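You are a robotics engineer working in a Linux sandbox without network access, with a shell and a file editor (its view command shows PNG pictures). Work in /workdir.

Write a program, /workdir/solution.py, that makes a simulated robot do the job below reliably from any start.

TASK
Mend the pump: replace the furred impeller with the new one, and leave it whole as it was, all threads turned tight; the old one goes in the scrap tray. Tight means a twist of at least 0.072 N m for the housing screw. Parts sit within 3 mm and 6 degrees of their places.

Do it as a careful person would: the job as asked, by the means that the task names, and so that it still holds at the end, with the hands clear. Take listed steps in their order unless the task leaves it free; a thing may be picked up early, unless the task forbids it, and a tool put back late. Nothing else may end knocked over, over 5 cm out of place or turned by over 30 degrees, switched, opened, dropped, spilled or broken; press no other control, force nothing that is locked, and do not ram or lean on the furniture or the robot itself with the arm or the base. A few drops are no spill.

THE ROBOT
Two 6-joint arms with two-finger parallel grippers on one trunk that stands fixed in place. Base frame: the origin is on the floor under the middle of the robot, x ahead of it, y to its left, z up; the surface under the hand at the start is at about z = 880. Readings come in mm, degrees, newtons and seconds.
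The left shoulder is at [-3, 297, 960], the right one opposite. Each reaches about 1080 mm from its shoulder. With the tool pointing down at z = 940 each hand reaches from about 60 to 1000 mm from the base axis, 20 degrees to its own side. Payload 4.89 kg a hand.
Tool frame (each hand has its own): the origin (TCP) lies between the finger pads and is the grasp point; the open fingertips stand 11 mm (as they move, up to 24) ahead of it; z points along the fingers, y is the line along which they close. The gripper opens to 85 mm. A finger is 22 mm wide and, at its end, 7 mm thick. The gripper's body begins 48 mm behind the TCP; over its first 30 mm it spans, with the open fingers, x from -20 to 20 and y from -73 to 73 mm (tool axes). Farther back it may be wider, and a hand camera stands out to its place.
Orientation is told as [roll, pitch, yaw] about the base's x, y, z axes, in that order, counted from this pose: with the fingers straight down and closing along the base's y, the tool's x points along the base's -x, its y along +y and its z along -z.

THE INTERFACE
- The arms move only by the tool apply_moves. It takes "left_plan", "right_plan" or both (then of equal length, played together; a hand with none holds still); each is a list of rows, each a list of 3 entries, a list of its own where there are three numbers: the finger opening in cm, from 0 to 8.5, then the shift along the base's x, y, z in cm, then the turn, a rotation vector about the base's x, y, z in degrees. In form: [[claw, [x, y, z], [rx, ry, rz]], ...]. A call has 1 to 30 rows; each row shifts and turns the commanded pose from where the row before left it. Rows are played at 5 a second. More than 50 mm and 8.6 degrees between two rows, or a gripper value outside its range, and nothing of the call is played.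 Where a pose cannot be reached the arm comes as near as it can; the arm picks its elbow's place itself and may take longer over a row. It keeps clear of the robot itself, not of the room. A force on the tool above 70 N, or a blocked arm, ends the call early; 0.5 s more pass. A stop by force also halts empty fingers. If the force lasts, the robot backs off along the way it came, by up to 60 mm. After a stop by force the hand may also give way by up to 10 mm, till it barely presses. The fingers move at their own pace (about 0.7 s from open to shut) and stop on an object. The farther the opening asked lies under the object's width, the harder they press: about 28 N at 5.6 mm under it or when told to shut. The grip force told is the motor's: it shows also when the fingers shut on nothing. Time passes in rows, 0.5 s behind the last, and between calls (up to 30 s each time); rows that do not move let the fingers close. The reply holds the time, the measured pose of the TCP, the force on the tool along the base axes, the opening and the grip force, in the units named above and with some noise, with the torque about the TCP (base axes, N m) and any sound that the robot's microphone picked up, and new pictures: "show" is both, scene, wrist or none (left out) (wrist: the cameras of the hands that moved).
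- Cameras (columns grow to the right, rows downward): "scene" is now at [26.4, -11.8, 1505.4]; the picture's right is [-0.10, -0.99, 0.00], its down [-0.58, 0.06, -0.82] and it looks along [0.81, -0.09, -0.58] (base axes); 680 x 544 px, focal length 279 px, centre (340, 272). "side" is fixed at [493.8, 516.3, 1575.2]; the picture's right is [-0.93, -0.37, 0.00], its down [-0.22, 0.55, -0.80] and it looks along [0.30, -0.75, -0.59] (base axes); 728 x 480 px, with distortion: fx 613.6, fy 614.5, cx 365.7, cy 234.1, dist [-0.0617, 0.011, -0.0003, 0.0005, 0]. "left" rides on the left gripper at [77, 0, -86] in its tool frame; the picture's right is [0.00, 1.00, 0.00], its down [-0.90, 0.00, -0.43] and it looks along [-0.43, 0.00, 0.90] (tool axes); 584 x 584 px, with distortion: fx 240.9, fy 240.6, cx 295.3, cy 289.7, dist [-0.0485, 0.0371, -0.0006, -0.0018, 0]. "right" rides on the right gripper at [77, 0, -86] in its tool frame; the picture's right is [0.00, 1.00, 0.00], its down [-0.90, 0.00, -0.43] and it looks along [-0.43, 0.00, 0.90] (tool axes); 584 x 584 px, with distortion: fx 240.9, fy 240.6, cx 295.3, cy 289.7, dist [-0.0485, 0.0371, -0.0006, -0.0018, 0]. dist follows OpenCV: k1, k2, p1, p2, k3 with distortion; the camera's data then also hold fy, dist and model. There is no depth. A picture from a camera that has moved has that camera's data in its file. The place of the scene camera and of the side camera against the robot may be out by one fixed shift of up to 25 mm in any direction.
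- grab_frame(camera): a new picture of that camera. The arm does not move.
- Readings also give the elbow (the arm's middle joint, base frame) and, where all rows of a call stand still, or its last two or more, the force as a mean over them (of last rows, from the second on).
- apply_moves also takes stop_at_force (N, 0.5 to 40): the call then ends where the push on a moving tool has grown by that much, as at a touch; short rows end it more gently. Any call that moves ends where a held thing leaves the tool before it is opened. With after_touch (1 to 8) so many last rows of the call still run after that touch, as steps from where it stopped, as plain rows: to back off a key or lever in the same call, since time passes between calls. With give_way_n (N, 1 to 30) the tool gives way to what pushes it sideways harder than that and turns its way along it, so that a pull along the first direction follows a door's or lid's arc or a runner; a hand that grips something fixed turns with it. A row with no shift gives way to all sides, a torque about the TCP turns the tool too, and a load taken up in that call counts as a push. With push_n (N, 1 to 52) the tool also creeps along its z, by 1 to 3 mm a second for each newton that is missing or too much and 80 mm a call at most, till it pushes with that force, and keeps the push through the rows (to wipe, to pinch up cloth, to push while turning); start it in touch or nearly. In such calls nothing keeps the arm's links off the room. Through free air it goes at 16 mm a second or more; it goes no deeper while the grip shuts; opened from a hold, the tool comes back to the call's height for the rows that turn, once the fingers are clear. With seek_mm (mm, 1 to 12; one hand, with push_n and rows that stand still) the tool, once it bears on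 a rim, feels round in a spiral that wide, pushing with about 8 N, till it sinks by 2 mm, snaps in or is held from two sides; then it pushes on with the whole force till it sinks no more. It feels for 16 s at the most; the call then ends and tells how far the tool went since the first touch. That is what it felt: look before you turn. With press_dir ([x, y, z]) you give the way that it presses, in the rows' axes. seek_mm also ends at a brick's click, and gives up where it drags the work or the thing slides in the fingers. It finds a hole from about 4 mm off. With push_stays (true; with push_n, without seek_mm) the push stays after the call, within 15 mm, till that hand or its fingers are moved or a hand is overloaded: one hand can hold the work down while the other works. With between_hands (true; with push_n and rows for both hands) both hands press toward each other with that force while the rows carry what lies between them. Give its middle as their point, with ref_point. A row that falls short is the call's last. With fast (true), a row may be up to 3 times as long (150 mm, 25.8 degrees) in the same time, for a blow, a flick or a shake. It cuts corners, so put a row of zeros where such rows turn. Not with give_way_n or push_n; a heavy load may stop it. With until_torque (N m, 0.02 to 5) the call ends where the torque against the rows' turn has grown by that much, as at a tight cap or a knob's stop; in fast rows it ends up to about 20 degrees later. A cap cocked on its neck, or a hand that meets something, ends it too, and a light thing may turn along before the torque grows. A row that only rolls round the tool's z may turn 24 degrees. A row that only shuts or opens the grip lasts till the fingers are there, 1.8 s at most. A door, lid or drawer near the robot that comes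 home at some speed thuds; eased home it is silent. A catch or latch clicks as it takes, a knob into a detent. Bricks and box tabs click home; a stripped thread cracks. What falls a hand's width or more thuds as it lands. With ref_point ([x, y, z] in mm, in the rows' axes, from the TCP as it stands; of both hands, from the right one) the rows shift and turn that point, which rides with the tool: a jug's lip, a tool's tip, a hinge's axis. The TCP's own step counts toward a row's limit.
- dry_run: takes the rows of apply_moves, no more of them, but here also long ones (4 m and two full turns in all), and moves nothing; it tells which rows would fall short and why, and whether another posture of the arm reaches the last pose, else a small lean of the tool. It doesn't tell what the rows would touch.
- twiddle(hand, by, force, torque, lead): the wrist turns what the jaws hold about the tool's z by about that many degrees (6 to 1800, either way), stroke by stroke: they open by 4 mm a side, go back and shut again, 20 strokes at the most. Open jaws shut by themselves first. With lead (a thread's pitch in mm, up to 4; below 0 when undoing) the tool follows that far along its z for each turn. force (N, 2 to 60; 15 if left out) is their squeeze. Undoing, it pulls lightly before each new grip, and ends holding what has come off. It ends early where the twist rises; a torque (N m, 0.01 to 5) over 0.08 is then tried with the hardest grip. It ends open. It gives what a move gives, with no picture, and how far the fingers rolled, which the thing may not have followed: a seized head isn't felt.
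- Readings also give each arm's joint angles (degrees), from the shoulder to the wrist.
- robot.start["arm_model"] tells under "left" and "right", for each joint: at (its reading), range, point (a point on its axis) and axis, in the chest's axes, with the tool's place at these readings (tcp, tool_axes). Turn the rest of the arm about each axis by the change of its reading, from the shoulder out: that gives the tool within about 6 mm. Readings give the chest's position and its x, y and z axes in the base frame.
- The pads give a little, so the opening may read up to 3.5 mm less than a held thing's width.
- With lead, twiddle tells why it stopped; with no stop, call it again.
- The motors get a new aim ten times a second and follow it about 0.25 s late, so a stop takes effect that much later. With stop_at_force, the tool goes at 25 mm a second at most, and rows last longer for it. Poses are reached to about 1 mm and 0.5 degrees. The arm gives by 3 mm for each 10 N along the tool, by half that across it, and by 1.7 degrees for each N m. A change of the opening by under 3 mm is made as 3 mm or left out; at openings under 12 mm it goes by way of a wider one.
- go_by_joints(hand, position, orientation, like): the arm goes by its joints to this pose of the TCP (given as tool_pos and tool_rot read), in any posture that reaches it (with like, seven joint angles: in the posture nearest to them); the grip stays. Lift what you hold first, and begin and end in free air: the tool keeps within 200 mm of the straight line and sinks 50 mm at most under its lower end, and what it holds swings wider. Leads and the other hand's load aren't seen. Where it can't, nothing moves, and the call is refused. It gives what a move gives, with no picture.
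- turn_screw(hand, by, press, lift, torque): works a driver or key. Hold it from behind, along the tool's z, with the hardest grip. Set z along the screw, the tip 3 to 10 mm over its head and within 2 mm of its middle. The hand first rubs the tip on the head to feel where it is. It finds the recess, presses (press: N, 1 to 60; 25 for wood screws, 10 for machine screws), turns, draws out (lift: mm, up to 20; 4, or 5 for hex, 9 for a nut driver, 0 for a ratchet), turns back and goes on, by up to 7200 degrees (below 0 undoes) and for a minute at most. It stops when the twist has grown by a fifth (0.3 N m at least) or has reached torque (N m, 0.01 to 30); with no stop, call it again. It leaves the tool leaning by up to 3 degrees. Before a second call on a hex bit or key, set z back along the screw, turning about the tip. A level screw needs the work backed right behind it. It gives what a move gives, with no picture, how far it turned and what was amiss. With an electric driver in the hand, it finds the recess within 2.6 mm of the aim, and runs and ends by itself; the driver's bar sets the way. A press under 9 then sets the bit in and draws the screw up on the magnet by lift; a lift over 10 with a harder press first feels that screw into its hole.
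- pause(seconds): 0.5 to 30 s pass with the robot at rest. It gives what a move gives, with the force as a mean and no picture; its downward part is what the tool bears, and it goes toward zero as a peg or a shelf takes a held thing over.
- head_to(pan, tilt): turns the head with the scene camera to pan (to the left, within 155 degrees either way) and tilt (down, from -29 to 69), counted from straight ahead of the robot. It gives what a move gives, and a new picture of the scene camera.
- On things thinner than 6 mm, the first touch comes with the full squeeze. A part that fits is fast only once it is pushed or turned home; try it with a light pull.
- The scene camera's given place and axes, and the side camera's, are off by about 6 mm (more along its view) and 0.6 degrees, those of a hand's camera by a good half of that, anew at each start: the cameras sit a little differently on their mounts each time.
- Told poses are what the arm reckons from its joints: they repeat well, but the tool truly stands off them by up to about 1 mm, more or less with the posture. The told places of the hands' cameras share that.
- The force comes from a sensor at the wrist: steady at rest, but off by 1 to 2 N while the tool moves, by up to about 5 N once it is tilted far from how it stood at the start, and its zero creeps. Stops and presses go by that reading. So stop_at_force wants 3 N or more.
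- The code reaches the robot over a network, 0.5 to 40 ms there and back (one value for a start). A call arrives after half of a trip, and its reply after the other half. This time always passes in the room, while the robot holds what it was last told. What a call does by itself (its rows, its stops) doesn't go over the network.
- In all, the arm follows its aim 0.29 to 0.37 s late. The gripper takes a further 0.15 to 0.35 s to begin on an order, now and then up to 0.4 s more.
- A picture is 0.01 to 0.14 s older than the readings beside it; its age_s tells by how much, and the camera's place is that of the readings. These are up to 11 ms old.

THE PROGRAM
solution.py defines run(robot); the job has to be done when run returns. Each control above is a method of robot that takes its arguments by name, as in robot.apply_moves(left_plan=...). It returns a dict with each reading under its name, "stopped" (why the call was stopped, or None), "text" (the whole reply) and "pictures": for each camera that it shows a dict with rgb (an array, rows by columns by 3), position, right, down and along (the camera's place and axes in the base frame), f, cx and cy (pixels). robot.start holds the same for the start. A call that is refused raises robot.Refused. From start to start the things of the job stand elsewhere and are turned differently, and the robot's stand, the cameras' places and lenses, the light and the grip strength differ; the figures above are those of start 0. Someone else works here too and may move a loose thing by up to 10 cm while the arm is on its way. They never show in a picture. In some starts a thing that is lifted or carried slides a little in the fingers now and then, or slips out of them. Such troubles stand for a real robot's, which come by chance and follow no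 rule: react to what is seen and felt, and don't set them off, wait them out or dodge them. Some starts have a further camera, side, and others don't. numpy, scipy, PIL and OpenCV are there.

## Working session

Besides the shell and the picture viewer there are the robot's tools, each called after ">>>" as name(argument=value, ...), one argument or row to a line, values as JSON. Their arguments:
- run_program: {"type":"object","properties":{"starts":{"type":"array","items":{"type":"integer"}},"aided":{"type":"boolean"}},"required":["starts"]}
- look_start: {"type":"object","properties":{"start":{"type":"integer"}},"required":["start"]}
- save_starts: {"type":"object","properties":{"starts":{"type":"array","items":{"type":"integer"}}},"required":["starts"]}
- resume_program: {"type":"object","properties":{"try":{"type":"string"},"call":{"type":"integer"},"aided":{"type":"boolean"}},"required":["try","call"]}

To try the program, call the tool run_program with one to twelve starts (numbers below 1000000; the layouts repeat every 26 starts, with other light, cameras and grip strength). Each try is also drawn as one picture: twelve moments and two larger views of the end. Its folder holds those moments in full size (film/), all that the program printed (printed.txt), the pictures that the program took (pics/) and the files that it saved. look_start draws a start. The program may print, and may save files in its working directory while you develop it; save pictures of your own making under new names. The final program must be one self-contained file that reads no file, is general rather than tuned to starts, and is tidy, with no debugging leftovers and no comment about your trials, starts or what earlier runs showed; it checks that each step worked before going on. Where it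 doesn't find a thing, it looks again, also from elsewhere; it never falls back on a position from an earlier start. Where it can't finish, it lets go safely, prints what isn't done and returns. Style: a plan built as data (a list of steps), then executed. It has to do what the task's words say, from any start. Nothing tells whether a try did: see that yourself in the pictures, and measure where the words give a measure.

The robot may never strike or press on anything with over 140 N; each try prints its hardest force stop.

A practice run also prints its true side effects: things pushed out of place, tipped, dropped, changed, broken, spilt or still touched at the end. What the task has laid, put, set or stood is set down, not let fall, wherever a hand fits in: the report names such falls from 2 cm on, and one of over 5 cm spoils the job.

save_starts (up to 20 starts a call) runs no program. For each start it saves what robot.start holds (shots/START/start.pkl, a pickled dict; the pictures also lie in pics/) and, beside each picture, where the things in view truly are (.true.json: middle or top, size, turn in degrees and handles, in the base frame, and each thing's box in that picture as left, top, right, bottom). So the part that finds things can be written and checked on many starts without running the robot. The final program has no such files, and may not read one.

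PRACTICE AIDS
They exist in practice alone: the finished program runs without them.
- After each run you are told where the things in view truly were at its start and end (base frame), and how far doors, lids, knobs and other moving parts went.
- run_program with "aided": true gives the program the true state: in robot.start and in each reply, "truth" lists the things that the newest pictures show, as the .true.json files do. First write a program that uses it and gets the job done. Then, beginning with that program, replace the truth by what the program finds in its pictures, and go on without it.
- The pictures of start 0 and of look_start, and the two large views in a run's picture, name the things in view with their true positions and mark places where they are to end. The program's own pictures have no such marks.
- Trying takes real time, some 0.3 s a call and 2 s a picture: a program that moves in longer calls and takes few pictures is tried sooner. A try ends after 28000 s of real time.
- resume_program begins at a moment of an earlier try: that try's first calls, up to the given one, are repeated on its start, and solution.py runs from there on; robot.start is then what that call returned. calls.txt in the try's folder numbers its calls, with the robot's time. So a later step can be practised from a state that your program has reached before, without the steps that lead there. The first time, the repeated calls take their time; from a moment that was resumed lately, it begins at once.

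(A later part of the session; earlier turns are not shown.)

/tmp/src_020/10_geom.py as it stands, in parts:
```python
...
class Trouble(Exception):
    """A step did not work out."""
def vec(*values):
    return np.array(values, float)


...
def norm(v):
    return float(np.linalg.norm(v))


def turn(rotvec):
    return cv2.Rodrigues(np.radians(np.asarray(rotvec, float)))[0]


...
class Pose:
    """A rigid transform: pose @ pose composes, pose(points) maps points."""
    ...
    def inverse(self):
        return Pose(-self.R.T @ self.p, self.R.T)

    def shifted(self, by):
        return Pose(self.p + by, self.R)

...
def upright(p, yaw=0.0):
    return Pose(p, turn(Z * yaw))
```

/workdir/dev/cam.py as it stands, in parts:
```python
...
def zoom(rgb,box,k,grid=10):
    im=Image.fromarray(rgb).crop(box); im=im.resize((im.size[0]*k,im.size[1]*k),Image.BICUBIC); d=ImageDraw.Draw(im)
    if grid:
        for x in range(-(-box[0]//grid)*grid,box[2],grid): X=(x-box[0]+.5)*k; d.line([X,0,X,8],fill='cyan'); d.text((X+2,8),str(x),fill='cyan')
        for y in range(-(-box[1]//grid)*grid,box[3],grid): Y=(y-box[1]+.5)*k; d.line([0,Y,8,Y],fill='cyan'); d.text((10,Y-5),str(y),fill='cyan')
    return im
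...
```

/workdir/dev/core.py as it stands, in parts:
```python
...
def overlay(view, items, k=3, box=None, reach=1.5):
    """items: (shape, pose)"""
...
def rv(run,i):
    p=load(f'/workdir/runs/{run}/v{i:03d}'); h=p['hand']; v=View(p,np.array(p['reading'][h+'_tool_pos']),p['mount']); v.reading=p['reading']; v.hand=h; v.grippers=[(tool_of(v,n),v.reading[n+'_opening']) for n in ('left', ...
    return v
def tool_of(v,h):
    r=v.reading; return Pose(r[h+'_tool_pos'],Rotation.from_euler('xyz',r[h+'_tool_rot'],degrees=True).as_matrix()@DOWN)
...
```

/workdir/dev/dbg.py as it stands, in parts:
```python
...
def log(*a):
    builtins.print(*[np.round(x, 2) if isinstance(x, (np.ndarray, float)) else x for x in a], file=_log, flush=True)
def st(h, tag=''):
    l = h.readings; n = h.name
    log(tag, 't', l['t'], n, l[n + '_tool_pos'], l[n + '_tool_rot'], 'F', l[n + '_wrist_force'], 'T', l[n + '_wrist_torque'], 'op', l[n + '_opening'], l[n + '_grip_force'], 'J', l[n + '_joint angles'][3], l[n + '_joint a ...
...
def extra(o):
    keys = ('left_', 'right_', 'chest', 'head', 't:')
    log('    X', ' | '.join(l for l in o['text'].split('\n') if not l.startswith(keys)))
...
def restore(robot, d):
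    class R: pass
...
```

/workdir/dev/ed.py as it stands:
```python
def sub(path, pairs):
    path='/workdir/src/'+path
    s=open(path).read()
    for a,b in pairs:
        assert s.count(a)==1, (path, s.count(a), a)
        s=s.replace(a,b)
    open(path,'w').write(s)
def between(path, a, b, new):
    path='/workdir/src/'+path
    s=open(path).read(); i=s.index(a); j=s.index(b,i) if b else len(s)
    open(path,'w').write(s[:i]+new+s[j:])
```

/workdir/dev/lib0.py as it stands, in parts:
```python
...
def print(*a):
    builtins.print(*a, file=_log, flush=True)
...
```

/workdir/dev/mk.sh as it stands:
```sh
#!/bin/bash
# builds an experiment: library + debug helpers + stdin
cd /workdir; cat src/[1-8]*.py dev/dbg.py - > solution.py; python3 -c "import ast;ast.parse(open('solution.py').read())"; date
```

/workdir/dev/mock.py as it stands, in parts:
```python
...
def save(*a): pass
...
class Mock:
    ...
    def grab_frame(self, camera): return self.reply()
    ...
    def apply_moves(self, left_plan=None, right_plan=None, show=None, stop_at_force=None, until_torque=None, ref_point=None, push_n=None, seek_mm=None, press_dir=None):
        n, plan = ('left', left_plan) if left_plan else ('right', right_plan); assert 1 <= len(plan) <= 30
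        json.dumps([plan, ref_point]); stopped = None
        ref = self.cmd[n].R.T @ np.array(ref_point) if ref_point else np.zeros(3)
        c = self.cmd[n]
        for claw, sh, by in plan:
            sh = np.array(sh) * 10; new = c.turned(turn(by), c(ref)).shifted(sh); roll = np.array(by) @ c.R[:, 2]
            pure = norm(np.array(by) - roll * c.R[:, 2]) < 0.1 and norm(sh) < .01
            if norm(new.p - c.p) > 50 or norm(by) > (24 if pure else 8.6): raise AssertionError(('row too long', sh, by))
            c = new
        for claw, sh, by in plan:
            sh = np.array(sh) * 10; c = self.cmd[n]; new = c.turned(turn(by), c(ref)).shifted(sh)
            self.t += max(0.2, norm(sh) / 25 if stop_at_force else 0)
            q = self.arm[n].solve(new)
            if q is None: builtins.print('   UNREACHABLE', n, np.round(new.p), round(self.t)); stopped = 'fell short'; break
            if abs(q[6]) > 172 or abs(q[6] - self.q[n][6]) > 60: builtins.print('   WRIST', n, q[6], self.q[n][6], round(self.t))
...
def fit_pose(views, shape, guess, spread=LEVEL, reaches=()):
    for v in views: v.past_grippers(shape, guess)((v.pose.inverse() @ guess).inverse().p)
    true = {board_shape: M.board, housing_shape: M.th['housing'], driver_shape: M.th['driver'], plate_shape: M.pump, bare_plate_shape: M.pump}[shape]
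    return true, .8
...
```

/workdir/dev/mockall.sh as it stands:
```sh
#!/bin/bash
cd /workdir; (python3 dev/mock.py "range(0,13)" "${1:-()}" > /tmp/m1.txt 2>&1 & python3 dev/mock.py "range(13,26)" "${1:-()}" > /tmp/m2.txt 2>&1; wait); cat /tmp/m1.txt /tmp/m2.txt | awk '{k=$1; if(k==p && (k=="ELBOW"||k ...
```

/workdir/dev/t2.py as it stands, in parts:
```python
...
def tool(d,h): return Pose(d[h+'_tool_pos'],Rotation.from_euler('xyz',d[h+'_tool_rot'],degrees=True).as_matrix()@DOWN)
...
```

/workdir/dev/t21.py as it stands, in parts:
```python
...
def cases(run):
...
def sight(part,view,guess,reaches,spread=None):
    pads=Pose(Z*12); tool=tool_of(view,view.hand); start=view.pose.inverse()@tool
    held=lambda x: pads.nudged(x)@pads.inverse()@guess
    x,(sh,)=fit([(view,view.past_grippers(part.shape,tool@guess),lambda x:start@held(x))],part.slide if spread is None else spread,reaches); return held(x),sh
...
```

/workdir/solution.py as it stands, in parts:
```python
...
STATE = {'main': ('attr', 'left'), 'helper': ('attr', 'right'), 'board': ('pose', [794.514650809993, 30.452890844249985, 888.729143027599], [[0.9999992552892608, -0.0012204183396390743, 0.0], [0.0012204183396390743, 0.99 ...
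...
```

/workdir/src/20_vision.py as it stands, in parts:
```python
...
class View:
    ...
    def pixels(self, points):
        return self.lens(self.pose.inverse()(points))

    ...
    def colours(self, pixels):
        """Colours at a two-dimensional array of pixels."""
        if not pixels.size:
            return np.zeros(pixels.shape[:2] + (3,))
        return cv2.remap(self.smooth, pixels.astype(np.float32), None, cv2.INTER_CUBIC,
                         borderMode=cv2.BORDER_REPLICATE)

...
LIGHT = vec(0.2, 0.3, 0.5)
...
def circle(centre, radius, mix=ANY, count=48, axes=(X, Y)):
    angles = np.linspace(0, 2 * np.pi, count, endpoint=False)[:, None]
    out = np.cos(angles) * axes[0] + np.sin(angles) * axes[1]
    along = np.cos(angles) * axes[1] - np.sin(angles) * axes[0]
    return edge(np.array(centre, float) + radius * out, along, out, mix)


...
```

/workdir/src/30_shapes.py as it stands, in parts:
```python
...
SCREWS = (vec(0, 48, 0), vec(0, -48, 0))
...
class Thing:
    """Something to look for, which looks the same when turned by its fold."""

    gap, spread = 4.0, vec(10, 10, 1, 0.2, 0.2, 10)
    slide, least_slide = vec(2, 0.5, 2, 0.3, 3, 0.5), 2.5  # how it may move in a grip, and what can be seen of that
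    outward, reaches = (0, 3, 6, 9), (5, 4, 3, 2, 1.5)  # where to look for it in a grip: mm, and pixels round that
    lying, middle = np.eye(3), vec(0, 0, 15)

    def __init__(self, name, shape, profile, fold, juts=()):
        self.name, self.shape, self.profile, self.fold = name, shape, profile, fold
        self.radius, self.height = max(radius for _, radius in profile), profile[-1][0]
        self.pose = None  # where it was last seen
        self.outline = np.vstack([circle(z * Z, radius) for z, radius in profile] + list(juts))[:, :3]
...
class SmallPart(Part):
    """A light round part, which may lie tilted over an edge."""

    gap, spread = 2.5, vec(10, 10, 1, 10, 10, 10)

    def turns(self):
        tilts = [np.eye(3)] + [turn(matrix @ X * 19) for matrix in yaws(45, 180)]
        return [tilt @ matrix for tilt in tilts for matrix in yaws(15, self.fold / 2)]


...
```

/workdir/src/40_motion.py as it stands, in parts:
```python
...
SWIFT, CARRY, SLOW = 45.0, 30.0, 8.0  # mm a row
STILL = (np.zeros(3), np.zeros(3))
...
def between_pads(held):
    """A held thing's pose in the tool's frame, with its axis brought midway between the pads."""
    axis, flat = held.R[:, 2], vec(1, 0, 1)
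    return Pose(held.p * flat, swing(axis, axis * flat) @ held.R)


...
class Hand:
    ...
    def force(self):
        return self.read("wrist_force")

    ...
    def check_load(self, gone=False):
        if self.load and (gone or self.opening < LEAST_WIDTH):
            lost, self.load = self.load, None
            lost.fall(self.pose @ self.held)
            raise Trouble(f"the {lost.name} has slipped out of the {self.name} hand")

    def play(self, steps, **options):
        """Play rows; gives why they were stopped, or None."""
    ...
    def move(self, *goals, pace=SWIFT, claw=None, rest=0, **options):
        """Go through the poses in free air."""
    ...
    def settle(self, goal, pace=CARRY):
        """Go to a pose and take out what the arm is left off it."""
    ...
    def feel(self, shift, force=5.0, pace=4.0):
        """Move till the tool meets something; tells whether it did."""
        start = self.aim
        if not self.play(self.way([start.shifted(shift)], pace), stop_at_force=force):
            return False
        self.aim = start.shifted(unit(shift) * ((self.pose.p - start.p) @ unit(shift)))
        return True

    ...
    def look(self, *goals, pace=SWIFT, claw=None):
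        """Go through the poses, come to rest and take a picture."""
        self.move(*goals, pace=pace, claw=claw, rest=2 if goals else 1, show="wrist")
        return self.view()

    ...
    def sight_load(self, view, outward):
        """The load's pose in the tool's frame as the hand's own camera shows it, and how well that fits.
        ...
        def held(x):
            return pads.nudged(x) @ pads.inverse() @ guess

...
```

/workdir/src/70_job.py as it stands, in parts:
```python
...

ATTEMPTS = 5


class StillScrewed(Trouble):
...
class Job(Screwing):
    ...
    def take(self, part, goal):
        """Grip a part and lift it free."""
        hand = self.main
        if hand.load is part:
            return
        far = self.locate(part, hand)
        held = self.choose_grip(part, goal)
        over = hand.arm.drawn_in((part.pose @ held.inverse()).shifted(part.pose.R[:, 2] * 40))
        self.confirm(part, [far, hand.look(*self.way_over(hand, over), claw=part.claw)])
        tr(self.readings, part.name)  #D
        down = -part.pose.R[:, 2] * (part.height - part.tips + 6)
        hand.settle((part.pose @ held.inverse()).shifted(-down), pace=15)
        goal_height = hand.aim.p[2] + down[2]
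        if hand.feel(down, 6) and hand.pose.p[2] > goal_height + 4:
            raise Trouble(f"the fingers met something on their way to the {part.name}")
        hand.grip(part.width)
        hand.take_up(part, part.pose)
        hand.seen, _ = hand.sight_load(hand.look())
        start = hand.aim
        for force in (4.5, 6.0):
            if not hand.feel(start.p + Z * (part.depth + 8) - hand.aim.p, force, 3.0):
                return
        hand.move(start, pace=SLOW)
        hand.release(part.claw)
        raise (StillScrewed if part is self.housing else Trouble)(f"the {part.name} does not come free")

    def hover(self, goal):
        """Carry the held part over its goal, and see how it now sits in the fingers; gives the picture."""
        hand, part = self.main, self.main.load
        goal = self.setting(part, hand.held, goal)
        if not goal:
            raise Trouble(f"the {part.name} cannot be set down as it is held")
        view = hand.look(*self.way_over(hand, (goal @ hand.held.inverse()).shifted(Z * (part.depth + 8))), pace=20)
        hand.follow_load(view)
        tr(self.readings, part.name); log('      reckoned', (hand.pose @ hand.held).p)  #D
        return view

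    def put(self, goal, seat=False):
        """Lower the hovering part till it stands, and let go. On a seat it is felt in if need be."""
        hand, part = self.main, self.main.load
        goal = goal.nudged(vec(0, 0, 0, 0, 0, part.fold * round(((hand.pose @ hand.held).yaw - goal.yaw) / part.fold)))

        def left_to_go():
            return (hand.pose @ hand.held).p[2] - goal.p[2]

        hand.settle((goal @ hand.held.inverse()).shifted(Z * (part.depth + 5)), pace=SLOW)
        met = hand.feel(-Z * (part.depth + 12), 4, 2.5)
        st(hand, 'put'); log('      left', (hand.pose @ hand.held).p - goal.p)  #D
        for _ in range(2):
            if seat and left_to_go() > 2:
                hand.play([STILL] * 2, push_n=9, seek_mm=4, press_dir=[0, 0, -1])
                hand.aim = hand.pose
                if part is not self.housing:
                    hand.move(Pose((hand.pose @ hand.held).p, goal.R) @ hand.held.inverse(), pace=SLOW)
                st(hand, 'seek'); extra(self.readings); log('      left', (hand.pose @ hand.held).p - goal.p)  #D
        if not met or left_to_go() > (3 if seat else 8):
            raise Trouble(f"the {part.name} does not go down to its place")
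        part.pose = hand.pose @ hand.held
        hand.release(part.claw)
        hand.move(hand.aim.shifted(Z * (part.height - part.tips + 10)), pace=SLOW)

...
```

```bash
cd /workdir/dev && cat > t24.py <<'EOF'
import sys
sys.path.insert(0,'/workdir/dev')
from t21 import *
rows={}
for run in sys.argv[1:]:
    for part,pose,a,b in cases(run):
        va,vb=rv(run,a),rv(run,b); held=between_pads(tool_of(va,va.hand).inverse()@pose)
        sp=vec(2,1,2,0.3,3,2)
        w,hw=max(((w,h-0.01*dz) for dz in (0,3,6,9) for w,h in [sight(part,vb,held.shifted(Z*dz),(5,4,3,2,1.5),sp)]),key=lambda t:t[1])
        w=between_pads(w); top=Z*part.height
        j=np.linalg.norm(w(part.outline)-held(part.outline),axis=1).max()
        rows.setdefault((part.name[:6],pose.p[2]>930),[]).append(f'{run[9:]}:{j:.1f}({(w.p-held.p)[0]:.1f},{(w.p-held.p)[2]:.1f},{(held.inverse()@w).tilt:.1f}°)')
for k,v in rows.items(): print(k,' '.join(v))
EOF
python3 t24.py $(cd ../runs; ls -d 020* 021* 019* 2>/dev/null)
```

```text
('housin', np.True_) 0:1.4(-0.9,0.5,0.6°) 1:1.7(-1.2,0.5,0.7°) 11:1.8(-1.5,0.1,1.1°) 16:1.8(-1.1,-0.5,0.8°) 2:1.1(-0.8,0.1,0.7°) 21:1.0(-0.5,0.4,0.4°) 3:1.2(-0.8,0.5,0.4°) 4:1.7(-1.4,0.3,1.0°) 7:1.5(-1.0,0.3,0.8°) 9:1.5(-1.0,-0.4,0.7°) 16:1.4(-1.3,0.1,0.7°) 4:2.0(-1.6,0.5,0.9°)
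('strain', np.True_) 0:2.1(1.3,-1.3,0.0°) 1:1.5(1.0,-0.8,0.5°) 11:2.4(1.2,-1.8,0.0°) 16:1.0(0.9,-0.0,0.6°) 2:1.2(0.5,-0.8,0.0°) 21:1.3(0.5,-0.9,0.2°) 3:1.4(1.1,-0.3,0.3°) 4:1.2(0.9,-0.6,0.3°) 4:1.0(0.7,-0.4,0.3°) 7:0.7(0.5,0.4,0.1°) 9:1.5(0.2,-0.8,0.9°) 16:1.5(0.9,0.4,0.5°) 4:2.6(1.2,-2.0,0.1°)
('furred', np.True_) 0:1.0(0.7,0.7,0.0°) 1:1.1(0.6,0.4,0.3°) 11:0.4(-0.2,-0.1,0.3°) 16:0.7(0.1,0.5,0.2°) 2:3.1(-0.4,2.9,0.5°) 21:1.7(0.9,1.2,0.5°) 3:0.7(-0.3,0.4,0.4°) 4:3.4(0.3,3.3,0.3°) 7:2.3(-0.4,1.7,0.7°) 9:3.7(-0.3,3.4,0.7°) 16:0.9(-0.4,0.7,0.2°) 4:0.4(0.1,-0.1,0.4°)
('strain', np.False_) 0:1.3(0.9,-0.6,0.4°) 1:1.2(0.5,-1.0,0.2°) 11:1.3(0.5,-0.7,0.7°) 16:1.5(0.6,-1.1,0.6°) 2:0.5(0.3,-0.2,0.3°) 21:1.1(0.5,-0.2,0.1°) 3:1.3(0.5,-0.9,0.6°) 4:3.9(1.6,3.3,0.1°) 7:1.5(0.8,-1.0,0.6°) 9:1.1(0.8,-0.7,0.1°) 16:1.4(0.6,-1.1,0.4°) 4:5.2(1.2,4.9,0.4°)
('housin', np.False_) 0:0.6(-0.3,-0.1,0.0°) 1:0.8(0.1,0.5,0.1°) 11:0.5(-0.1,0.4,0.1°) 16:0.8(0.2,-0.1,0.2°) 2:0.4(0.3,-0.0,0.0°) 21:0.5(-0.1,0.3,0.2°) 3:0.1(0.0,0.1,0.0°) 4:0.9(-0.4,0.3,0.3°) 7:0.3(0.1,0.1,0.1°) 9:1.0(-0.2,-0.2,0.3°) 16:0.7(0.0,-0.4,0.0°) 4:0.6(0.2,-0.1,0.1°)
('new im', np.False_) 11:1.5(1.3,-0.1,1.3°) 21:1.9(1.2,0.1,1.1°) 3:1.7(1.3,-0.3,1.5°) 4:1.9(1.5,-0.4,1.8°) 7:2.6(1.9,-0.9,2.1°) 9:1.8(1.4,0.6,0.6°) 4:1.9(1.5,-0.3,1.6°)
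('new im', np.True_) 7:1.7(1.1,-0.6,1.4°)
```

```bash
cd /workdir/dev && cat > t25.py <<'EOF'
import sys
sys.path.insert(0,'/workdir/dev')
from t21 import *
ims=[]
for run in sys.argv[1:]:
    for part,pose,a,b in cases(run):
        if part.name!='housing' or pose.p[2]>930: continue
        va,vb=rv(run,a),rv(run,b); held=between_pads(tool_of(va,va.hand).inverse()@pose)
        P=tool_of(vb,vb.hand)@held
        c=vb.pixels(P(vec(0,0,20))).astype(int)
        ims.append(np.array(zoom(vb.rgb,(c[0]-110,c[1]-90,c[0]+110,c[1]+90),3,0)))
Image.fromarray(np.vstack([np.hstack(ims[:2]),np.hstack(ims[2:4])])).save('/tmp/o.png')
EOF
python3 t25.py 020_start0 020_start1 020_start3 020_start11
```

```text
(no output)
```

View /tmp/o.png

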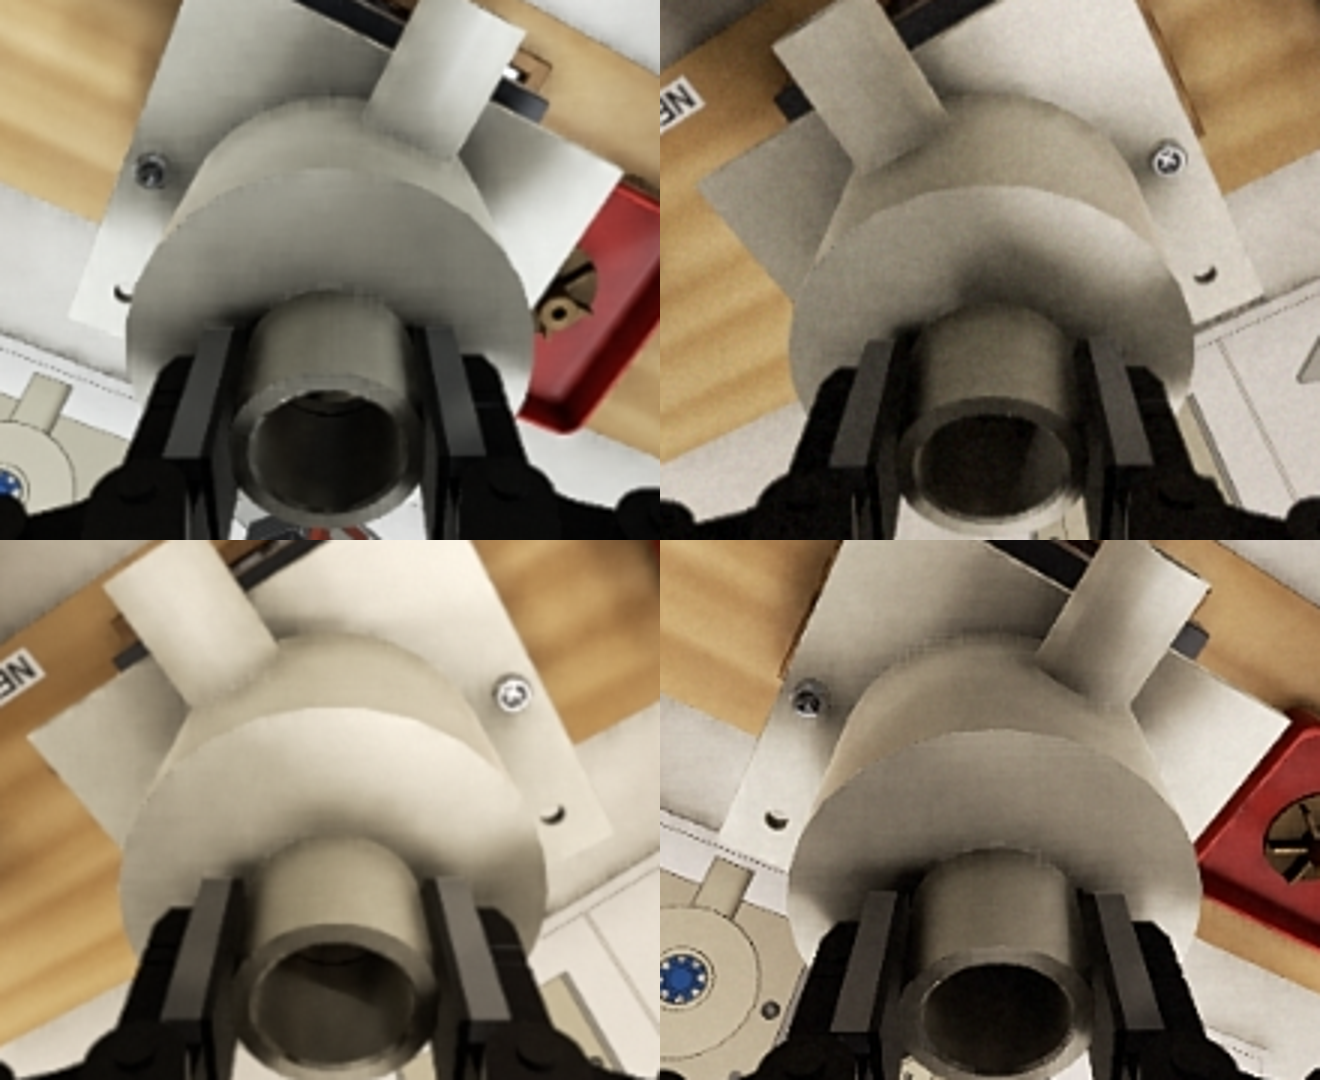

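```bash
cd /workdir && python3 - <<'EOF'
import sys; sys.path.insert(0,'dev')
from ed import *
sub('30_shapes.py',[
("slide, least_slide = vec(2, 0.5, 2, 0.3, 3, 0.5), 2.5","slide, least_slide = vec(2, 1, 2, 0.3, 3, 2), 1.3"),
("    gap, spread = 2.5, vec(10, 10, 1, 10, 10, 10)\n","    gap, spread, least_slide = 2.5, vec(10, 10, 1, 10, 10, 10), 2.8\n"),
])
sub('70_job.py',[
("""ATTEMPTS = 5
""","""ATTEMPTS = 5
OVER_PINS, ON_PINS, SCREWS_IN = 13.6, 9.0, 4.0  # heights of the housing as it goes down on the motor
"""),
("""        hand.seen, _ = hand.sight_load(hand.look())
        start = hand.aim
""","""        start = hand.aim
        if part is self.housing and goal is self.pump:
            self.trail_screws()
"""),
("""    def hover(self, goal):""",'''    def trail_screws(self):
        """Let the screws' tips trail a little as the housing rises, so that both hang at one side of their holes."""
        hand, side = self.main, self.main.aim.R[:, 1]
        hand.move(hand.aim.shifted(Z * 2), pace=3)
        hand.feel(side * 5, 4, 1.5)
        hand.move(hand.aim.shifted(Z * 6 + side), pace=2)

    def lower_on_pins(self, seat):
        """Feel the housing over its two pins and slide it down along them. It bears on them
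        toward the side that brings the trailed screws over their threads."""
        hand = self.main
        if hand.feel(Z * (seat.p[2] + OVER_PINS - hand.aim.p[2]), 4, 2.5):
            raise Trouble("the housing does not go over the strainer")
        for k in range(14):
            middle = seat.shifted(turn(Z * 137.5 * k) @ X * 0.55 * math.sqrt(k))
            hand.settle(middle.shifted(Z * OVER_PINS), pace=SLOW)
            if not hand.feel(Z * (ON_PINS - OVER_PINS), 3.5, 1.5):
                break
            hand.move(middle.shifted(Z * OVER_PINS), pace=SLOW)
        else:
            raise Trouble("the housing does not go over its pins")
        aside = middle.shifted(2.2 * seat.R[:, 1])
        hand.move(aside.shifted(Z * ON_PINS), pace=3, rest=1)
        log('      pins', k, hand.pose.p - seat.p, hand.force @ seat.R[:, 1], hand.force[2])  #D
        hand.move(aside.shifted(Z * SCREWS_IN), middle.shifted(Z * SCREWS_IN), pace=1.7)
        log('      in', hand.pose.p - seat.p, hand.force)  #D
        return hand.feel(-Z * (SCREWS_IN + 6), 8, 1.5)

    def hover(self, goal):'''),
])
between('70_job.py','        hand.settle((goal @ hand.held.inverse()).shifted(Z * (part.depth + 5))','        part.pose = hand.pose @ hand.held','''        down = goal @ hand.held.inverse()
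        hand.settle(down.shifted(Z * (part.depth + 5)), pace=SLOW)
        met = self.lower_on_pins(down) if seat and part is self.housing else hand.feel(-Z * (part.depth + 12), 4, 2.5)
        st(hand, 'put'); log('      left', (hand.pose @ hand.held).p - goal.p)  #D
        for _ in range(2):
            if seat and part is not self.housing and left_to_go() > 2.5:
                hand.play([STILL] * 2, push_n=9, seek_mm=4, press_dir=[0, 0, -1])
                hand.aim = hand.pose
                hand.move(Pose((hand.pose @ hand.held).p, goal.R) @ hand.held.inverse(), pace=SLOW)
                st(hand, 'seek'); extra(self.readings); log('      left', (hand.pose @ hand.held).p - goal.p)  #D
        if not met or left_to_go() > 8:
            raise Trouble(f"the {part.name} does not go down to its place")
''')
EOF
grep -n "" runs/021_start16/calls.txt | sed -n '245,256p' | cut -c1-150; grep -n "STEP" runs/021_start16/log.txt | sed -n '11,13p'
```

```text
245:245 552.1 s apply_moves
246:246 553.4 s apply_moves
247:247 554.6 s apply_moves
248:248 556.8 s apply_moves
249:249 558.8 s apply_moves
250:250 559.7 s apply_moves
251:251 560.5 s apply_moves
252:252 565.5 s apply_moves
253:253 569.0 s apply_moves
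254:254 570.2 s apply_moves
255:255 571.5 s apply_moves
256:256 577.2 s apply_moves
268:STEP fit the strainer t 505.5
292:STEP fit the housing t 544.5
323:STEP tighten the first screw t 596.6
```

```bash
cd /workdir && (echo "STATE = $(cat runs/021_start16/step11.txt)"; cat <<'EOF'
def screws(o):
    return [(t['centre'], t['tilt']) for t in o.get('truth') or [] if t['name'] == 'housing screw']
def run(robot):
    job = restore(robot, STATE); h = job.left; h.aim = h.pose; h.claw = 0.0
    base = h.aim; side = h.aim.R[:, 1]
    log('side', side, 'base', base.p)
    for k, (height, drag, bias) in enumerate([(2, 5, 0)] * 4 + [(2, 5, 1)] * 4 + [(2, 5, 2)] * 4 + [(3.5, 5, 1)] * 2 + [(5, 5, 0)] * 2 + [(1, 5, 1)] * 2):
        d = side * (1 if k % 2 == 0 else -1)
        h.move(h.aim.shifted(Z * height), pace=3)
        h.feel(d * drag, 4, 1.5)
        a = screws(robot.grab_frame(camera='left'))
        h.move(h.aim.shifted(Z * (8 - height) + d * bias), pace=2)
        p = h.pose.p
        h.look(h.aim.shifted(Z * 6), pace=3)
        log('TRIAL', k, (height, drag, bias), p - base.p, a, screws(h.readings))
        h.move(Pose((*h.aim.p[:2], base.p[2]), base.R), pace=2, rest=1)
EOF
) | dev/mk.sh
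```

```text
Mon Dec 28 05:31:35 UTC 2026
```

>>> resume_program(
  try="021_start16",
  call=250,
  aided=true,
)

```text
start 16: the program ran to its end; ended at 694 s after 109 calls; force stops 0; side effects: drainpump housing is still touched; picture: runs/033_start16/film.png
truly, at the start (base frame, mm): new impeller middle [712.0, -97.0, 901.0], turned 9.0 degrees; pump housing middle [786.0, 30.0, 998.0], turned -90.0 degrees; housing screw middle [795.0, -18.0, 957.0], turned -90.0 degrees; drainpump scrap top [793.0, 168.0, 894.0], turned -96.0 degrees; cross screwdriver middle [855.0, -145.0, 905.0], turned -90.0 degrees; pump motor middle [795.0, 30.0, 934.0], turned -90.0 degrees
truly, at the end (base frame, mm): new impeller middle [795.0, 29.0, 969.0], turned 30.0 degrees; strainer middle [795.0, 29.0, 981.0], turned -90.0 degrees; pump housing middle [648.0, 89.0, 922.0], turned -91.0 degrees; housing screw middle [659.0, 138.0, 888.0], turned 35.0 degrees; housing screw middle [657.0, 42.0, 888.0], turned 143.0 degrees; furred impeller middle [793.0, 167.0, 907.0], turned -67.0 degrees; drainpump scrap top [793.0, 168.0, 894.0], turned -96.0 degrees; pump motor middle [795.0, 29.0, 934.0], turned -90.0 degrees; scrap tray middle [793.0, 168.0, 904.0], turned -96.0 degrees; drain pump job board middle [805.0, 30.0, 893.0], turned -90.0 degrees; cross screwdriver middle [851.0, -146.0, 905.0], turned -91.0 degrees; tickets drawer middle [804.0, 350.0, 698.0], slid to 0.0 (shut 0.0, open 390.0); drain pump leaflet middle [1068.0, 147.0, 1013.0], turned -88.0 degrees; washed stamp middle [950.0, -310.0, 915.0], turned -90.0 degrees
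truly, parts that move: ticket printer power switch turns from 0 (shut) to 24 (open) degrees: -0 at the start, -0 to -0 on the way, -0 at the end; ticket printer print key slides from 0 (shut) to 3 (open) mm: -0 at the start, -0 to -0 on the way, -0 at the end; ticket printer lid turns from 0 (shut) to 95 (open) degrees: -0 at the start, -0 to -0 on the way, -0 at the end; tickets drawer slides from 0 (shut) to 390 (open) mm: 0 at the start, 0 to 0 on the way, 0 at the end
```

```bash
cd /workdir && grep -E "TRIAL|side|STOP" runs/033_start16/log.txt | cut -c1-200; cd dev; cat > t26.py <<'EOF'
import sys
sys.path.insert(0,'/workdir/dev')
from core import *
run=sys.argv[1]; n=int(sys.argv[2])
ims=[]
for i in range(1,n+1):
    v=rv(run,i); ims.append(np.array(zoom(v.rgb,(335,150,405,250),3,0)))
Image.fromarray(np.vstack([np.hstack(ims[k:k+6]) for k in range(0,n,6)])).save('/tmp/o.png')
Image.fromarray(v.rgb).save('/tmp/o2.png')
EOF
python3 t26.py 033_start16 18
```

```text
side [ 0.48  0.88 -0.  ] base [655.5  90.8 964.5]
TRIAL 0 (2, 5, 0) [2.3 4.2 8. ] [([659.0, 140.0, 888.0], 0), ([658.0, 44.0, 888.0], 29)] [([659.0, 140.0, 895.0], 0), ([659.0, 45.0, 895.0], 0)]
TRIAL 1 (2, 5, 0) [ 0.1 -0.2  7.7] [([659.0, 138.0, 888.0], 0), ([658.0, 42.0, 888.0], 0)] [([659.0, 138.0, 895.0], 0), ([658.0, 42.0, 895.0], 0)]
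TRIAL 2 (2, 5, 0) [2.3 3.7 7.6] [([659.0, 140.0, 888.0], 0), ([658.0, 44.0, 888.0], 0)] [([659.0, 140.0, 894.0], 0), ([658.0, 43.0, 895.0], 0)]
TRIAL 3 (2, 5, 0) [ 0.3 -0.2  7.1] [([659.0, 138.0, 888.0], 0), ([658.0, 42.0, 888.0], 0)] [([658.0, 138.0, 895.0], 0), ([657.0, 42.0, 895.0], 0)]
TRIAL 4 (2, 5, 1) [2.5 5.  8. ] [([659.0, 140.0, 888.0], 0), ([658.0, 44.0, 888.0], 0)] [([659.0, 141.0, 895.0], 0), ([658.0, 45.0, 895.0], 0)]
TRIAL 5 (2, 5, 1) [-0.4 -0.1  7.4] [([659.0, 139.0, 888.0], 0), ([658.0, 43.0, 888.0], 0)] [([658.0, 137.0, 895.0], 0), ([657.0, 42.0, 895.0], 0)]
TRIAL 6 (2, 5, 1) [3.2 4.9 7.9] [([659.0, 140.0, 888.0], 0), ([658.0, 44.0, 888.0], 0)] [([660.0, 141.0, 894.0], 0), ([659.0, 45.0, 894.0], 0)]
TRIAL 7 (2, 5, 1) [ 0.4 -0.1  7.2] [([659.0, 139.0, 888.0], 0), ([658.0, 43.0, 888.0], 0)] [([659.0, 138.0, 895.0], 0), ([658.0, 42.0, 895.0], 0)]
TRIAL 8 (2, 5, 2) [3.2 5.9 7.9] [([659.0, 140.0, 888.0], 0), ([657.0, 44.0, 888.0], 0)] [([660.0, 142.0, 895.0], 0), ([659.0, 46.0, 895.0], 0)]
TRIAL 9 (2, 5, 2) [-0.3  0.   7.6] [([659.0, 140.0, 888.0], 0), ([658.0, 44.0, 888.0], 0)] [([658.0, 137.0, 895.0], 0), ([657.0, 42.0, 895.0], 0)]
TRIAL 10 (2, 5, 2) [3.2 5.8 7.7] [([659.0, 140.0, 888.0], 0), ([658.0, 44.0, 888.0], 0)] [([660.0, 142.0, 895.0], 0), ([659.0, 46.0, 895.0], 0)]
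TRIAL 11 (2, 5, 2) [ 0.3 -0.5  7.3] [([660.0, 140.0, 888.0], 0), ([658.0, 44.0, 888.0], 0)] [([659.0, 138.0, 895.0], 0), ([658.0, 42.0, 895.0], 0)]
TRIAL 12 (3.5, 5, 1) [2.3 4.9 7.7] [([659.0, 140.0, 888.0], 0), ([658.0, 44.0, 888.0], 0)] [([659.0, 141.0, 894.0], 0), ([658.0, 45.0, 895.0], 0)]
TRIAL 13 (3.5, 5, 1) [-0.4 -0.5  7.8] [([659.0, 139.0, 888.0], 0), ([658.0, 43.0, 888.0], 0)] [([659.0, 138.0, 895.0], 0), ([657.0, 42.0, 895.0], 0)]
TRIAL 14 (5, 5, 0) [2.8 4.3 7.7] [([661.0, 141.0, 888.0], 27), ([659.0, 45.0, 888.0], 25)] [([661.0, 142.0, 895.0], 0), ([660.0, 45.0, 895.0], 0)]
TRIAL 15 (5, 5, 0) [-0.3 -0.1  7.8] [([658.0, 137.0, 888.0], 22), ([656.0, 41.0, 888.0], 20)] [([658.0, 137.0, 895.0], 0), ([656.0, 41.0, 895.0], 0)]
TRIAL 16 (1, 5, 1) [3.2 5.  7.7] [([659.0, 140.0, 888.0], 0), ([658.0, 44.0, 888.0], 0)] [([660.0, 141.0, 895.0], 0), ([659.0, 45.0, 895.0], 0)]
TRIAL 17 (1, 5, 1) [0.5 0.2 7.9] [([659.0, 139.0, 888.0], 0), ([658.0, 43.0, 888.0], 0)] [([659.0, 138.0, 895.0], 0), ([658.0, 42.0, 895.0], 0)]
```

View /tmp/o2.png

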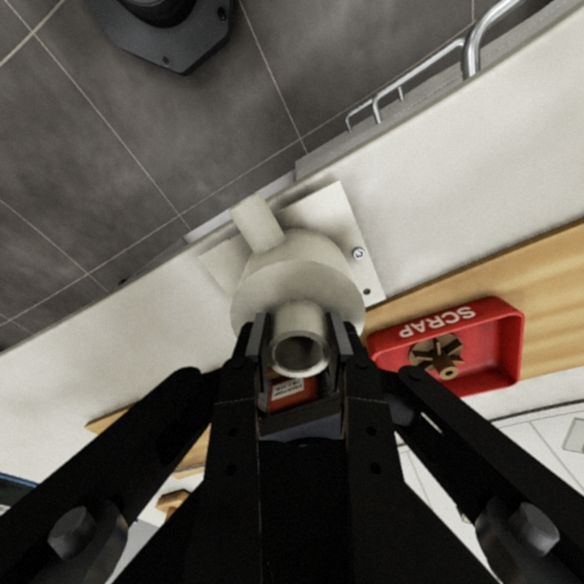

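```bash
cd /workdir/dev; cat > t26.py <<'EOF'
import sys
sys.path.insert(0,'/workdir/dev')
from core import *
run=sys.argv[1]; n=int(sys.argv[2])
ims=[]
for i in range(1,n+1):
    v=rv(run,i); tool=tool_of(v,v.hand)
    if i==1:
        H,s=fit_pose([v],housing_shape,upright(vec(659,93,894),-1),vec(5,5,5,1,1,3)); rel=tool.inverse()@H
    H,s=fit_pose([v],housing_shape,tool@rel,vec(1,1,.1,.1,.1,.5))
    shape=lambda eye: circle(Z*7.0,4.0,-LIGHT,40)
    S,s2=fit_pose([v],shape,H@Pose(SCREWS[0]),vec(3,3,0,0,0,0),(3,2,1.5,1))
    o=(H.inverse()@S).p-SCREWS[0]; d=H.R.T@tool.R[:,1]
    print(i-1,round(s,2),round(s2,2),'along',round(o@d,2),'across',round(o@np.cross(Z,d),2),(tool.inverse()@H).p.round(1))
    c=v.pixels(H(SCREWS[0]+Z*7)).astype(int)
    ims.append(overlay(v,[(shape,S)],8,(c[0]-12,c[1]-12,c[0]+13,c[1]+13)))
Image.fromarray(np.vstack([np.hstack(ims[k:k+6]) for k in range(0,n,6)])).save('/tmp/o.png')
EOF
python3 t26.py 033_start16 18
```

```text
0 0.83 0.62 along -0.92 across 1.49 [ 4.6  0.2 85.7]
1 0.83 0.62 along -0.06 across 0.66 [ 4.6  0.3 85.7]
2 0.84 0.62 along -0.92 across 1.48 [ 4.6  0.3 85.7]
3 0.83 0.6 along -0.13 across 0.48 [ 4.5  0.3 85.7]
4 0.83 0.45 along 0.29 across 0.95 [ 4.6  0.3 85.7]
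5 0.83 0.6 along -0.25 across 0.53 [ 4.5  0.3 85.7]
6 0.85 0.6 along -0.39 across 1.42 [ 4.6  0.3 85.7]
7 0.83 0.65 along 0.14 across 0.63 [ 4.6  0.4 85.7]
8 0.85 0.53 along -0.34 across 1.32 [ 4.6  0.3 85.7]
9 0.84 0.62 along -0.27 across 0.95 [ 4.6  0.3 85.7]
10 0.81 0.6 along -0.83 across 1.4 [ 4.6  0.3 85.7]
11 0.83 0.62 along 0.03 across 0.62 [ 4.6  0.3 85.7]
12 0.85 0.53 along 0.23 across 1.04 [ 4.6  0.4 85.7]
13 0.83 0.57 along 0.27 across 0.64 [ 4.6  0.4 85.7]
14 0.83 0.6 along -0.35 across 1.15 [ 4.6  0.4 85.7]
15 0.83 0.62 along 0.37 across 0.77 [ 4.6  0.4 85.7]
16 0.85 0.55 along -0.82 across 1.23 [ 4.6  0.3 85.7]
17 0.83 0.6 along 0.34 across 0.84 [ 4.6  0.4 85.7]
```

View /tmp/o.png

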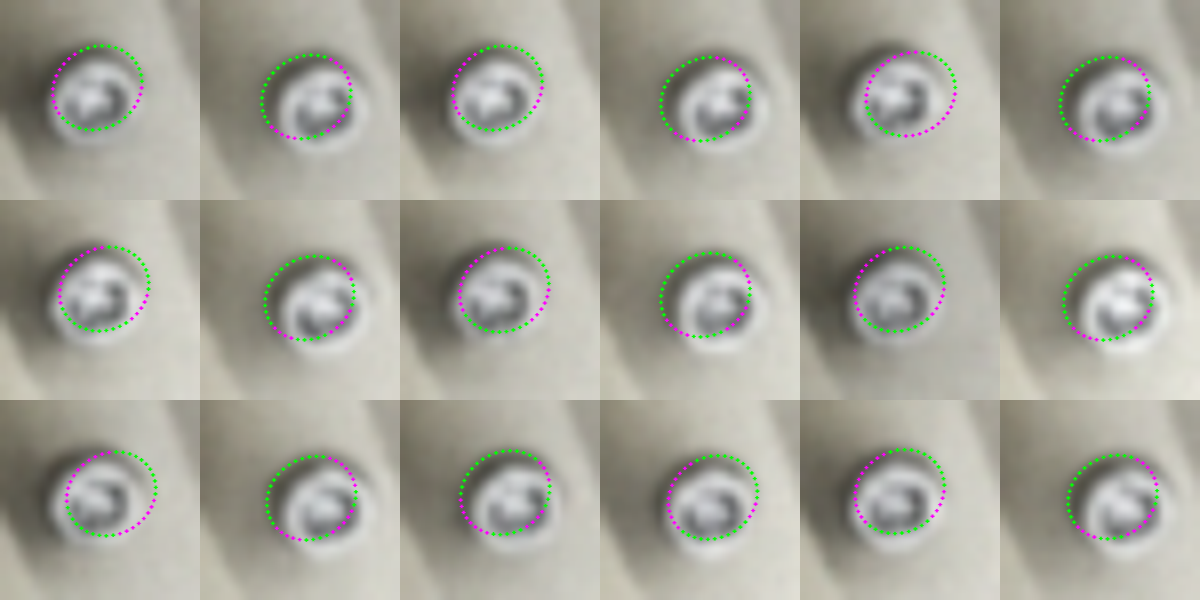

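```bash
cd /workdir/dev; cat > t27.py <<'EOF'
import sys
sys.path.insert(0,'/workdir/dev')
from core import *
run=sys.argv[1]; n=int(sys.argv[2]); out=[]
for i in range(1,n+1):
    v=rv(run,i); tool=tool_of(v,v.hand)
    if i==1:
        H,s=fit_pose([v],housing_shape,upright(vec(659,93,894),-1),vec(5,5,5,1,1,3)); rel=tool.inverse()@H
    H=tool@rel; d=tool.R[:,1]; a=np.cross(Z,d); g=np.arange(-8,8.01,.1)
    pts=H(SCREWS[0]+Z*7.5)+g[:,None,None]*a+g[None,:,None]*d
    im=v.colours(v.pixels(pts)).mean(axis=2).astype(np.float32)
    if i==1:
        blur=cv2.GaussianBlur(im,(0,0),8); T=im[80-32:80+33,80-42:80+23].copy()
    r=cv2.matchTemplate(im,T,cv2.TM_CCOEFF_NORMED); y,x=np.unravel_index(r.argmax(),r.shape); out.append((x/10,y/10,r.max()))
o=np.array(out); o[:,:2]-=o[:,:2].mean(0)
for k in range(0,n,2): print(k,o[k].round(2),o[k+1].round(2))
EOF
python3 t27.py 033_start16 18
```

```text
0 [-1.35  0.23  1.  ] [ 1.05 -0.27  0.91]
2 [-1.35  0.33  0.97] [ 1.05 -0.17  0.93]
4 [-1.35  0.43  0.97] [ 1.05 -0.27  0.91]
6 [-1.25  0.43  0.94] [ 1.35 -0.37  0.86]
8 [-1.25  0.43  0.94] [0.85 0.03 0.87]
10 [-1.35  0.23  0.95] [ 1.35 -0.27  0.91]
12 [-1.25  0.33  0.91] [ 1.55 -0.37  0.9 ]
14 [ 0.65 -0.07  0.94] [ 0.05 -0.37  0.89]
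16 [-1.45  0.13  0.91] [ 1.65 -0.47  0.91]
```

```bash
cd /workdir && time dev/mockall.sh "()" 110 | awk '/^start/{s=$2; next} /^   t /{printf "%s:%s ", s, $2; next} {print "\n" s, $0}' | cut -c1-400 | head -50
```

```text
0 Traceback (most recent call last):

0   File "/workdir/dev/mock.py", line 148, in <module>

0     M = Mock(s, events); builtins.print('start', s); run(M)

0                                                      ~~~^^^

0   File "/workdir/src/80_run.py", line 39, in run

0     execute(robot, Job(robot))

0     ~~~~~~~^^^^^^^^^^^^^^^^^^^

0   File "/workdir/src/80_run.py", line 17, in execute

0     trouble = attempt(robot, action)

0   File "/workdir/src/80_run.py", line 4, in attempt

0     action()

0     ~~~~~~^^

0   File "/workdir/src/70_job.py", line 227, in <lambda>

0     ("undo the first screw", lambda: self.undo(self.helper.side)),

0                                      ~~~~~~~~~^^^^^^^^^^^^^^^^^^

0   File "/workdir/src/60_screws.py", line 336, in undo

0     self.stroke(self.rolls(-STROKE))

0     ~~~~~~~~~~~^^^^^^^^^^^^^^^^^^^^^

0   File "/workdir/src/60_screws.py", line 305, in stroke

0     stopped = self.at_tip(rows, **options)

0   File "/workdir/src/60_screws.py", line 236, in at_tip

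0     return self.main.about(self.main.held(TIP), steps, **options)

0            ~~~~~~~~~~~~~~~^^^^^^^^^^^^^^^^^^^^^^^^^^^^^^^^^^^^^^^

0   File "/workdir/src/40_motion.py", line 208, in about

0     stopped = self.play(steps, ref_point=[float(v) for v in self.aim.R @ point], **options)
real	0m5.766s
user	0m8.625s
sys	0m0.172s
```

```bash
cd /workdir && tail -3 /tmp/m1.txt | cut -c1-200
```

```text
    if norm(new.p - c.p) > 50 or norm(by) > (24 if pure else 8.6): raise AssertionError(('row too long', sh, by))
                                                                   ^^^^^^^^^^^^^^^^^^^^^^^^^^^^^^^^^^^^^^^^^^^^^^
AssertionError: ('row too long', array([0., 0., 0.]), [-0.09999999999999998, 0.0, 23.299999999999997])
```

```bash
cd /workdir && sed -i 's/pure = norm(np.array(by) - roll \* c.R\[:, 2\]) < 0.1 /pure = norm(np.array(by) - roll * c.R[:, 2]) < 0.3 /' dev/mock.py && cat > solution.py <<'EOF'
def run(robot):
    for off in (0.1, 0.2, 0.3, 0.5, 1.0, 2.0, 4.0):
        try:
            robot.apply_moves(right_plan=[[8.5, [0, 0, 0], [off, 0, 23.5]]])
            robot.apply_moves(right_plan=[[8.5, [0, 0, 0], [0, 0, -7.8]]] * 3 + [[8.5, [0, 0, 0], [-off, 0, 0]]])
            print(off, 'ok')
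        except robot.Refused as e:
            print(off, str(e)[:150])
EOF
(dev/mockall.sh "()" 110 > /tmp/mockall.txt 2>&1 &)
```

```text
(no output)
```

>>> run_program(
  starts=[0],
  aided=true,
)

```text
start 0: the program ran to its end; ended at 17 s after 14 calls; force stops 0; side effects: none; picture: runs/034_start0/film.png
truly, at the start (base frame, mm): new impeller middle [710.0, -297.0, 901.0], turned 110.0 degrees; pump housing middle [786.0, -120.0, 998.0], turned -90.0 degrees; housing screw middle [795.0, -72.0, 957.0], turned -90.0 degrees; housing screw middle [795.0, -168.0, 957.0], turned -90.0 degrees; drainpump scrap top [825.0, 3.0, 894.0], turned -179.0 degrees; cross screwdriver middle [855.0, -295.0, 905.0], turned -90.0 degrees; washed stamp middle [950.0, -460.0, 915.0], turned -90.0 degrees
truly, at the end (base frame, mm): new impeller middle [710.0, -297.0, 901.0], turned 110.0 degrees; pump housing middle [786.0, -120.0, 998.0], turned -90.0 degrees; housing screw middle [795.0, -72.0, 957.0], turned -90.0 degrees; housing screw middle [795.0, -168.0, 957.0], turned -90.0 degrees; drainpump scrap top [825.0, 3.0, 894.0], turned -179.0 degrees; cross screwdriver middle [855.0, -295.0, 905.0], turned -90.0 degrees; washed stamp middle [950.0, -460.0, 915.0], turned -90.0 degrees
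0.1 ok
0.2 ok
0.3 ok
0.5 ok
1.0 ok
2.0 ok
4.0 ok
```

```bash
cd /workdir && while pgrep -f dev/mock.py >/dev/null; do sleep 5; done; sleep 1; awk '/^start/{s=$2; next} /^   t /{printf "%s:%s ", s, $2; next} {print "\n" s, $0}' /tmp/mockall.txt | grep -v '^$' | cut -c1-300 | head -40
```

```text
0:746 
1 Traceback (most recent call last):
1   File "/workdir/dev/mock.py", line 148, in <module>
1     M = Mock(s, events); builtins.print('start', s); run(M)
1                                                      ~~~^^^
1   File "/workdir/src/80_run.py", line 39, in run
1     execute(robot, Job(robot))
1     ~~~~~~~^^^^^^^^^^^^^^^^^^^
1   File "/workdir/src/80_run.py", line 17, in execute
1     trouble = attempt(robot, action)
1   File "/workdir/src/80_run.py", line 4, in attempt
1     action()
1     ~~~~~~^^
1   File "/workdir/src/70_job.py", line 228, in <lambda>
1     ("undo the second screw", lambda: self.undo(self.main.side)),
1                                       ~~~~~~~~~^^^^^^^^^^^^^^^^
1   File "/workdir/src/60_screws.py", line 336, in undo
1     self.stroke(self.rolls(-STROKE))
1     ~~~~~~~~~~~^^^^^^^^^^^^^^^^^^^^^
1   File "/workdir/src/60_screws.py", line 305, in stroke
1     stopped = self.at_tip(rows, **options)
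1   File "/workdir/src/60_screws.py", line 236, in at_tip
1     return self.main.about(self.main.held(TIP), steps, **options)
1            ~~~~~~~~~~~~~~~^^^^^^^^^^^^^^^^^^^^^^^^^^^^^^^^^^^^^^^
1   File "/workdir/src/40_motion.py", line 208, in about
1     stopped = self.play(steps, ref_point=[float(v) for v in self.aim.R @ point], **options)
1   File "/workdir/src/40_motion.py", line 163, in play
1     self.readings.update(self.robot.apply_moves(**{f"{self.name}_plan": self.plan(part)}, **extra))
1                          ~~~~~~~~~~~~~~~~~~~~~~^^^^^^^^^^^^^^^^^^^^^^^^^^^^^^^^^^^^^^^^^^^^^^^^^^^
1   File "/workdir/dev/mock.py", line 86, in apply_moves
1     if norm(new.p - c.p) > 50 or norm(by) > (24 if pure else 8.6): raise AssertionError(('row too long', sh, b
1                                                                    ^^^^^^^^^^^^^^^^^^^^^^^^^^^^^^^^^^^^^^^^^^^
1 AssertionError: ('row too long', array([0., 0., 0.]), [0.0, 0.0, 23.30000000000001])
13 Traceback (most recent call last):
13   File "/workdir/dev/mock.py", line 148, in <module>
13     M = Mock(s, events); builtins.print('start', s); run(M)
13                                                      ~~~^^^
13   File "/workdir/src/80_run.py", line 39, in run
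13     execute(robot, Job(robot))
13     ~~~~~~~^^^^^^^^^^^^^^^^^^^
```

```bash
cd /workdir && python3 - <<'EOF'
import sys; sys.path.insert(0,'dev')
from ed import *
between('40_motion.py','    def plan(self, steps):','    def check_load','')
between('40_motion.py','    def play(self, steps','            if self.readings["stopped"]:\n                self.aim','''    def play(self, steps, **options):
        """Play rows, rounded to tenths so that no error adds up; gives why they were stopped, or None."""
        self.check_load()
        rows = np.diff(np.round(np.cumsum(steps, axis=0), 1), axis=0, prepend=0)
        for first in range(0, len(rows), 30):
            plan = []
            for shift, by in rows[first:first + 30]:
                plan.append([self.claw / 10, (shift / 10).tolist(), by.tolist()])
                self.aim = Pose(self.aim.p + shift, turn(by) @ self.aim.R)
            extra = {key: value for key, value in options.items() if first + 30 >= len(rows) or key != "show"}
            self.readings.update(self.robot.apply_moves(**{f"{self.name}_plan": plan}, **extra))
''')
EOF
grep -n "follow(\|\.plan(" src/*.py; dev/mockall.sh "()" 110 > /tmp/mockall.txt 2>&1; awk '/^start/{s=$2; next} /^   t /{printf "%s:%s ", s, $2; next} {print "\n" s, $0}' /tmp/mockall.txt | grep -v '^$' | cut -c1-300 | tail -40
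```

```text
src/80_run.py:11:    plan = job.plan()
0:739 1:713 2:739 3:709 4:721 5:714 6:738 7:709 8:729 9:738 10:714 11:720 12:738 13:730 14:720 15:729 16:712 17:739 18:712 19:737 20:731 21:738 22:709 23:737 24:737 25:710 
```

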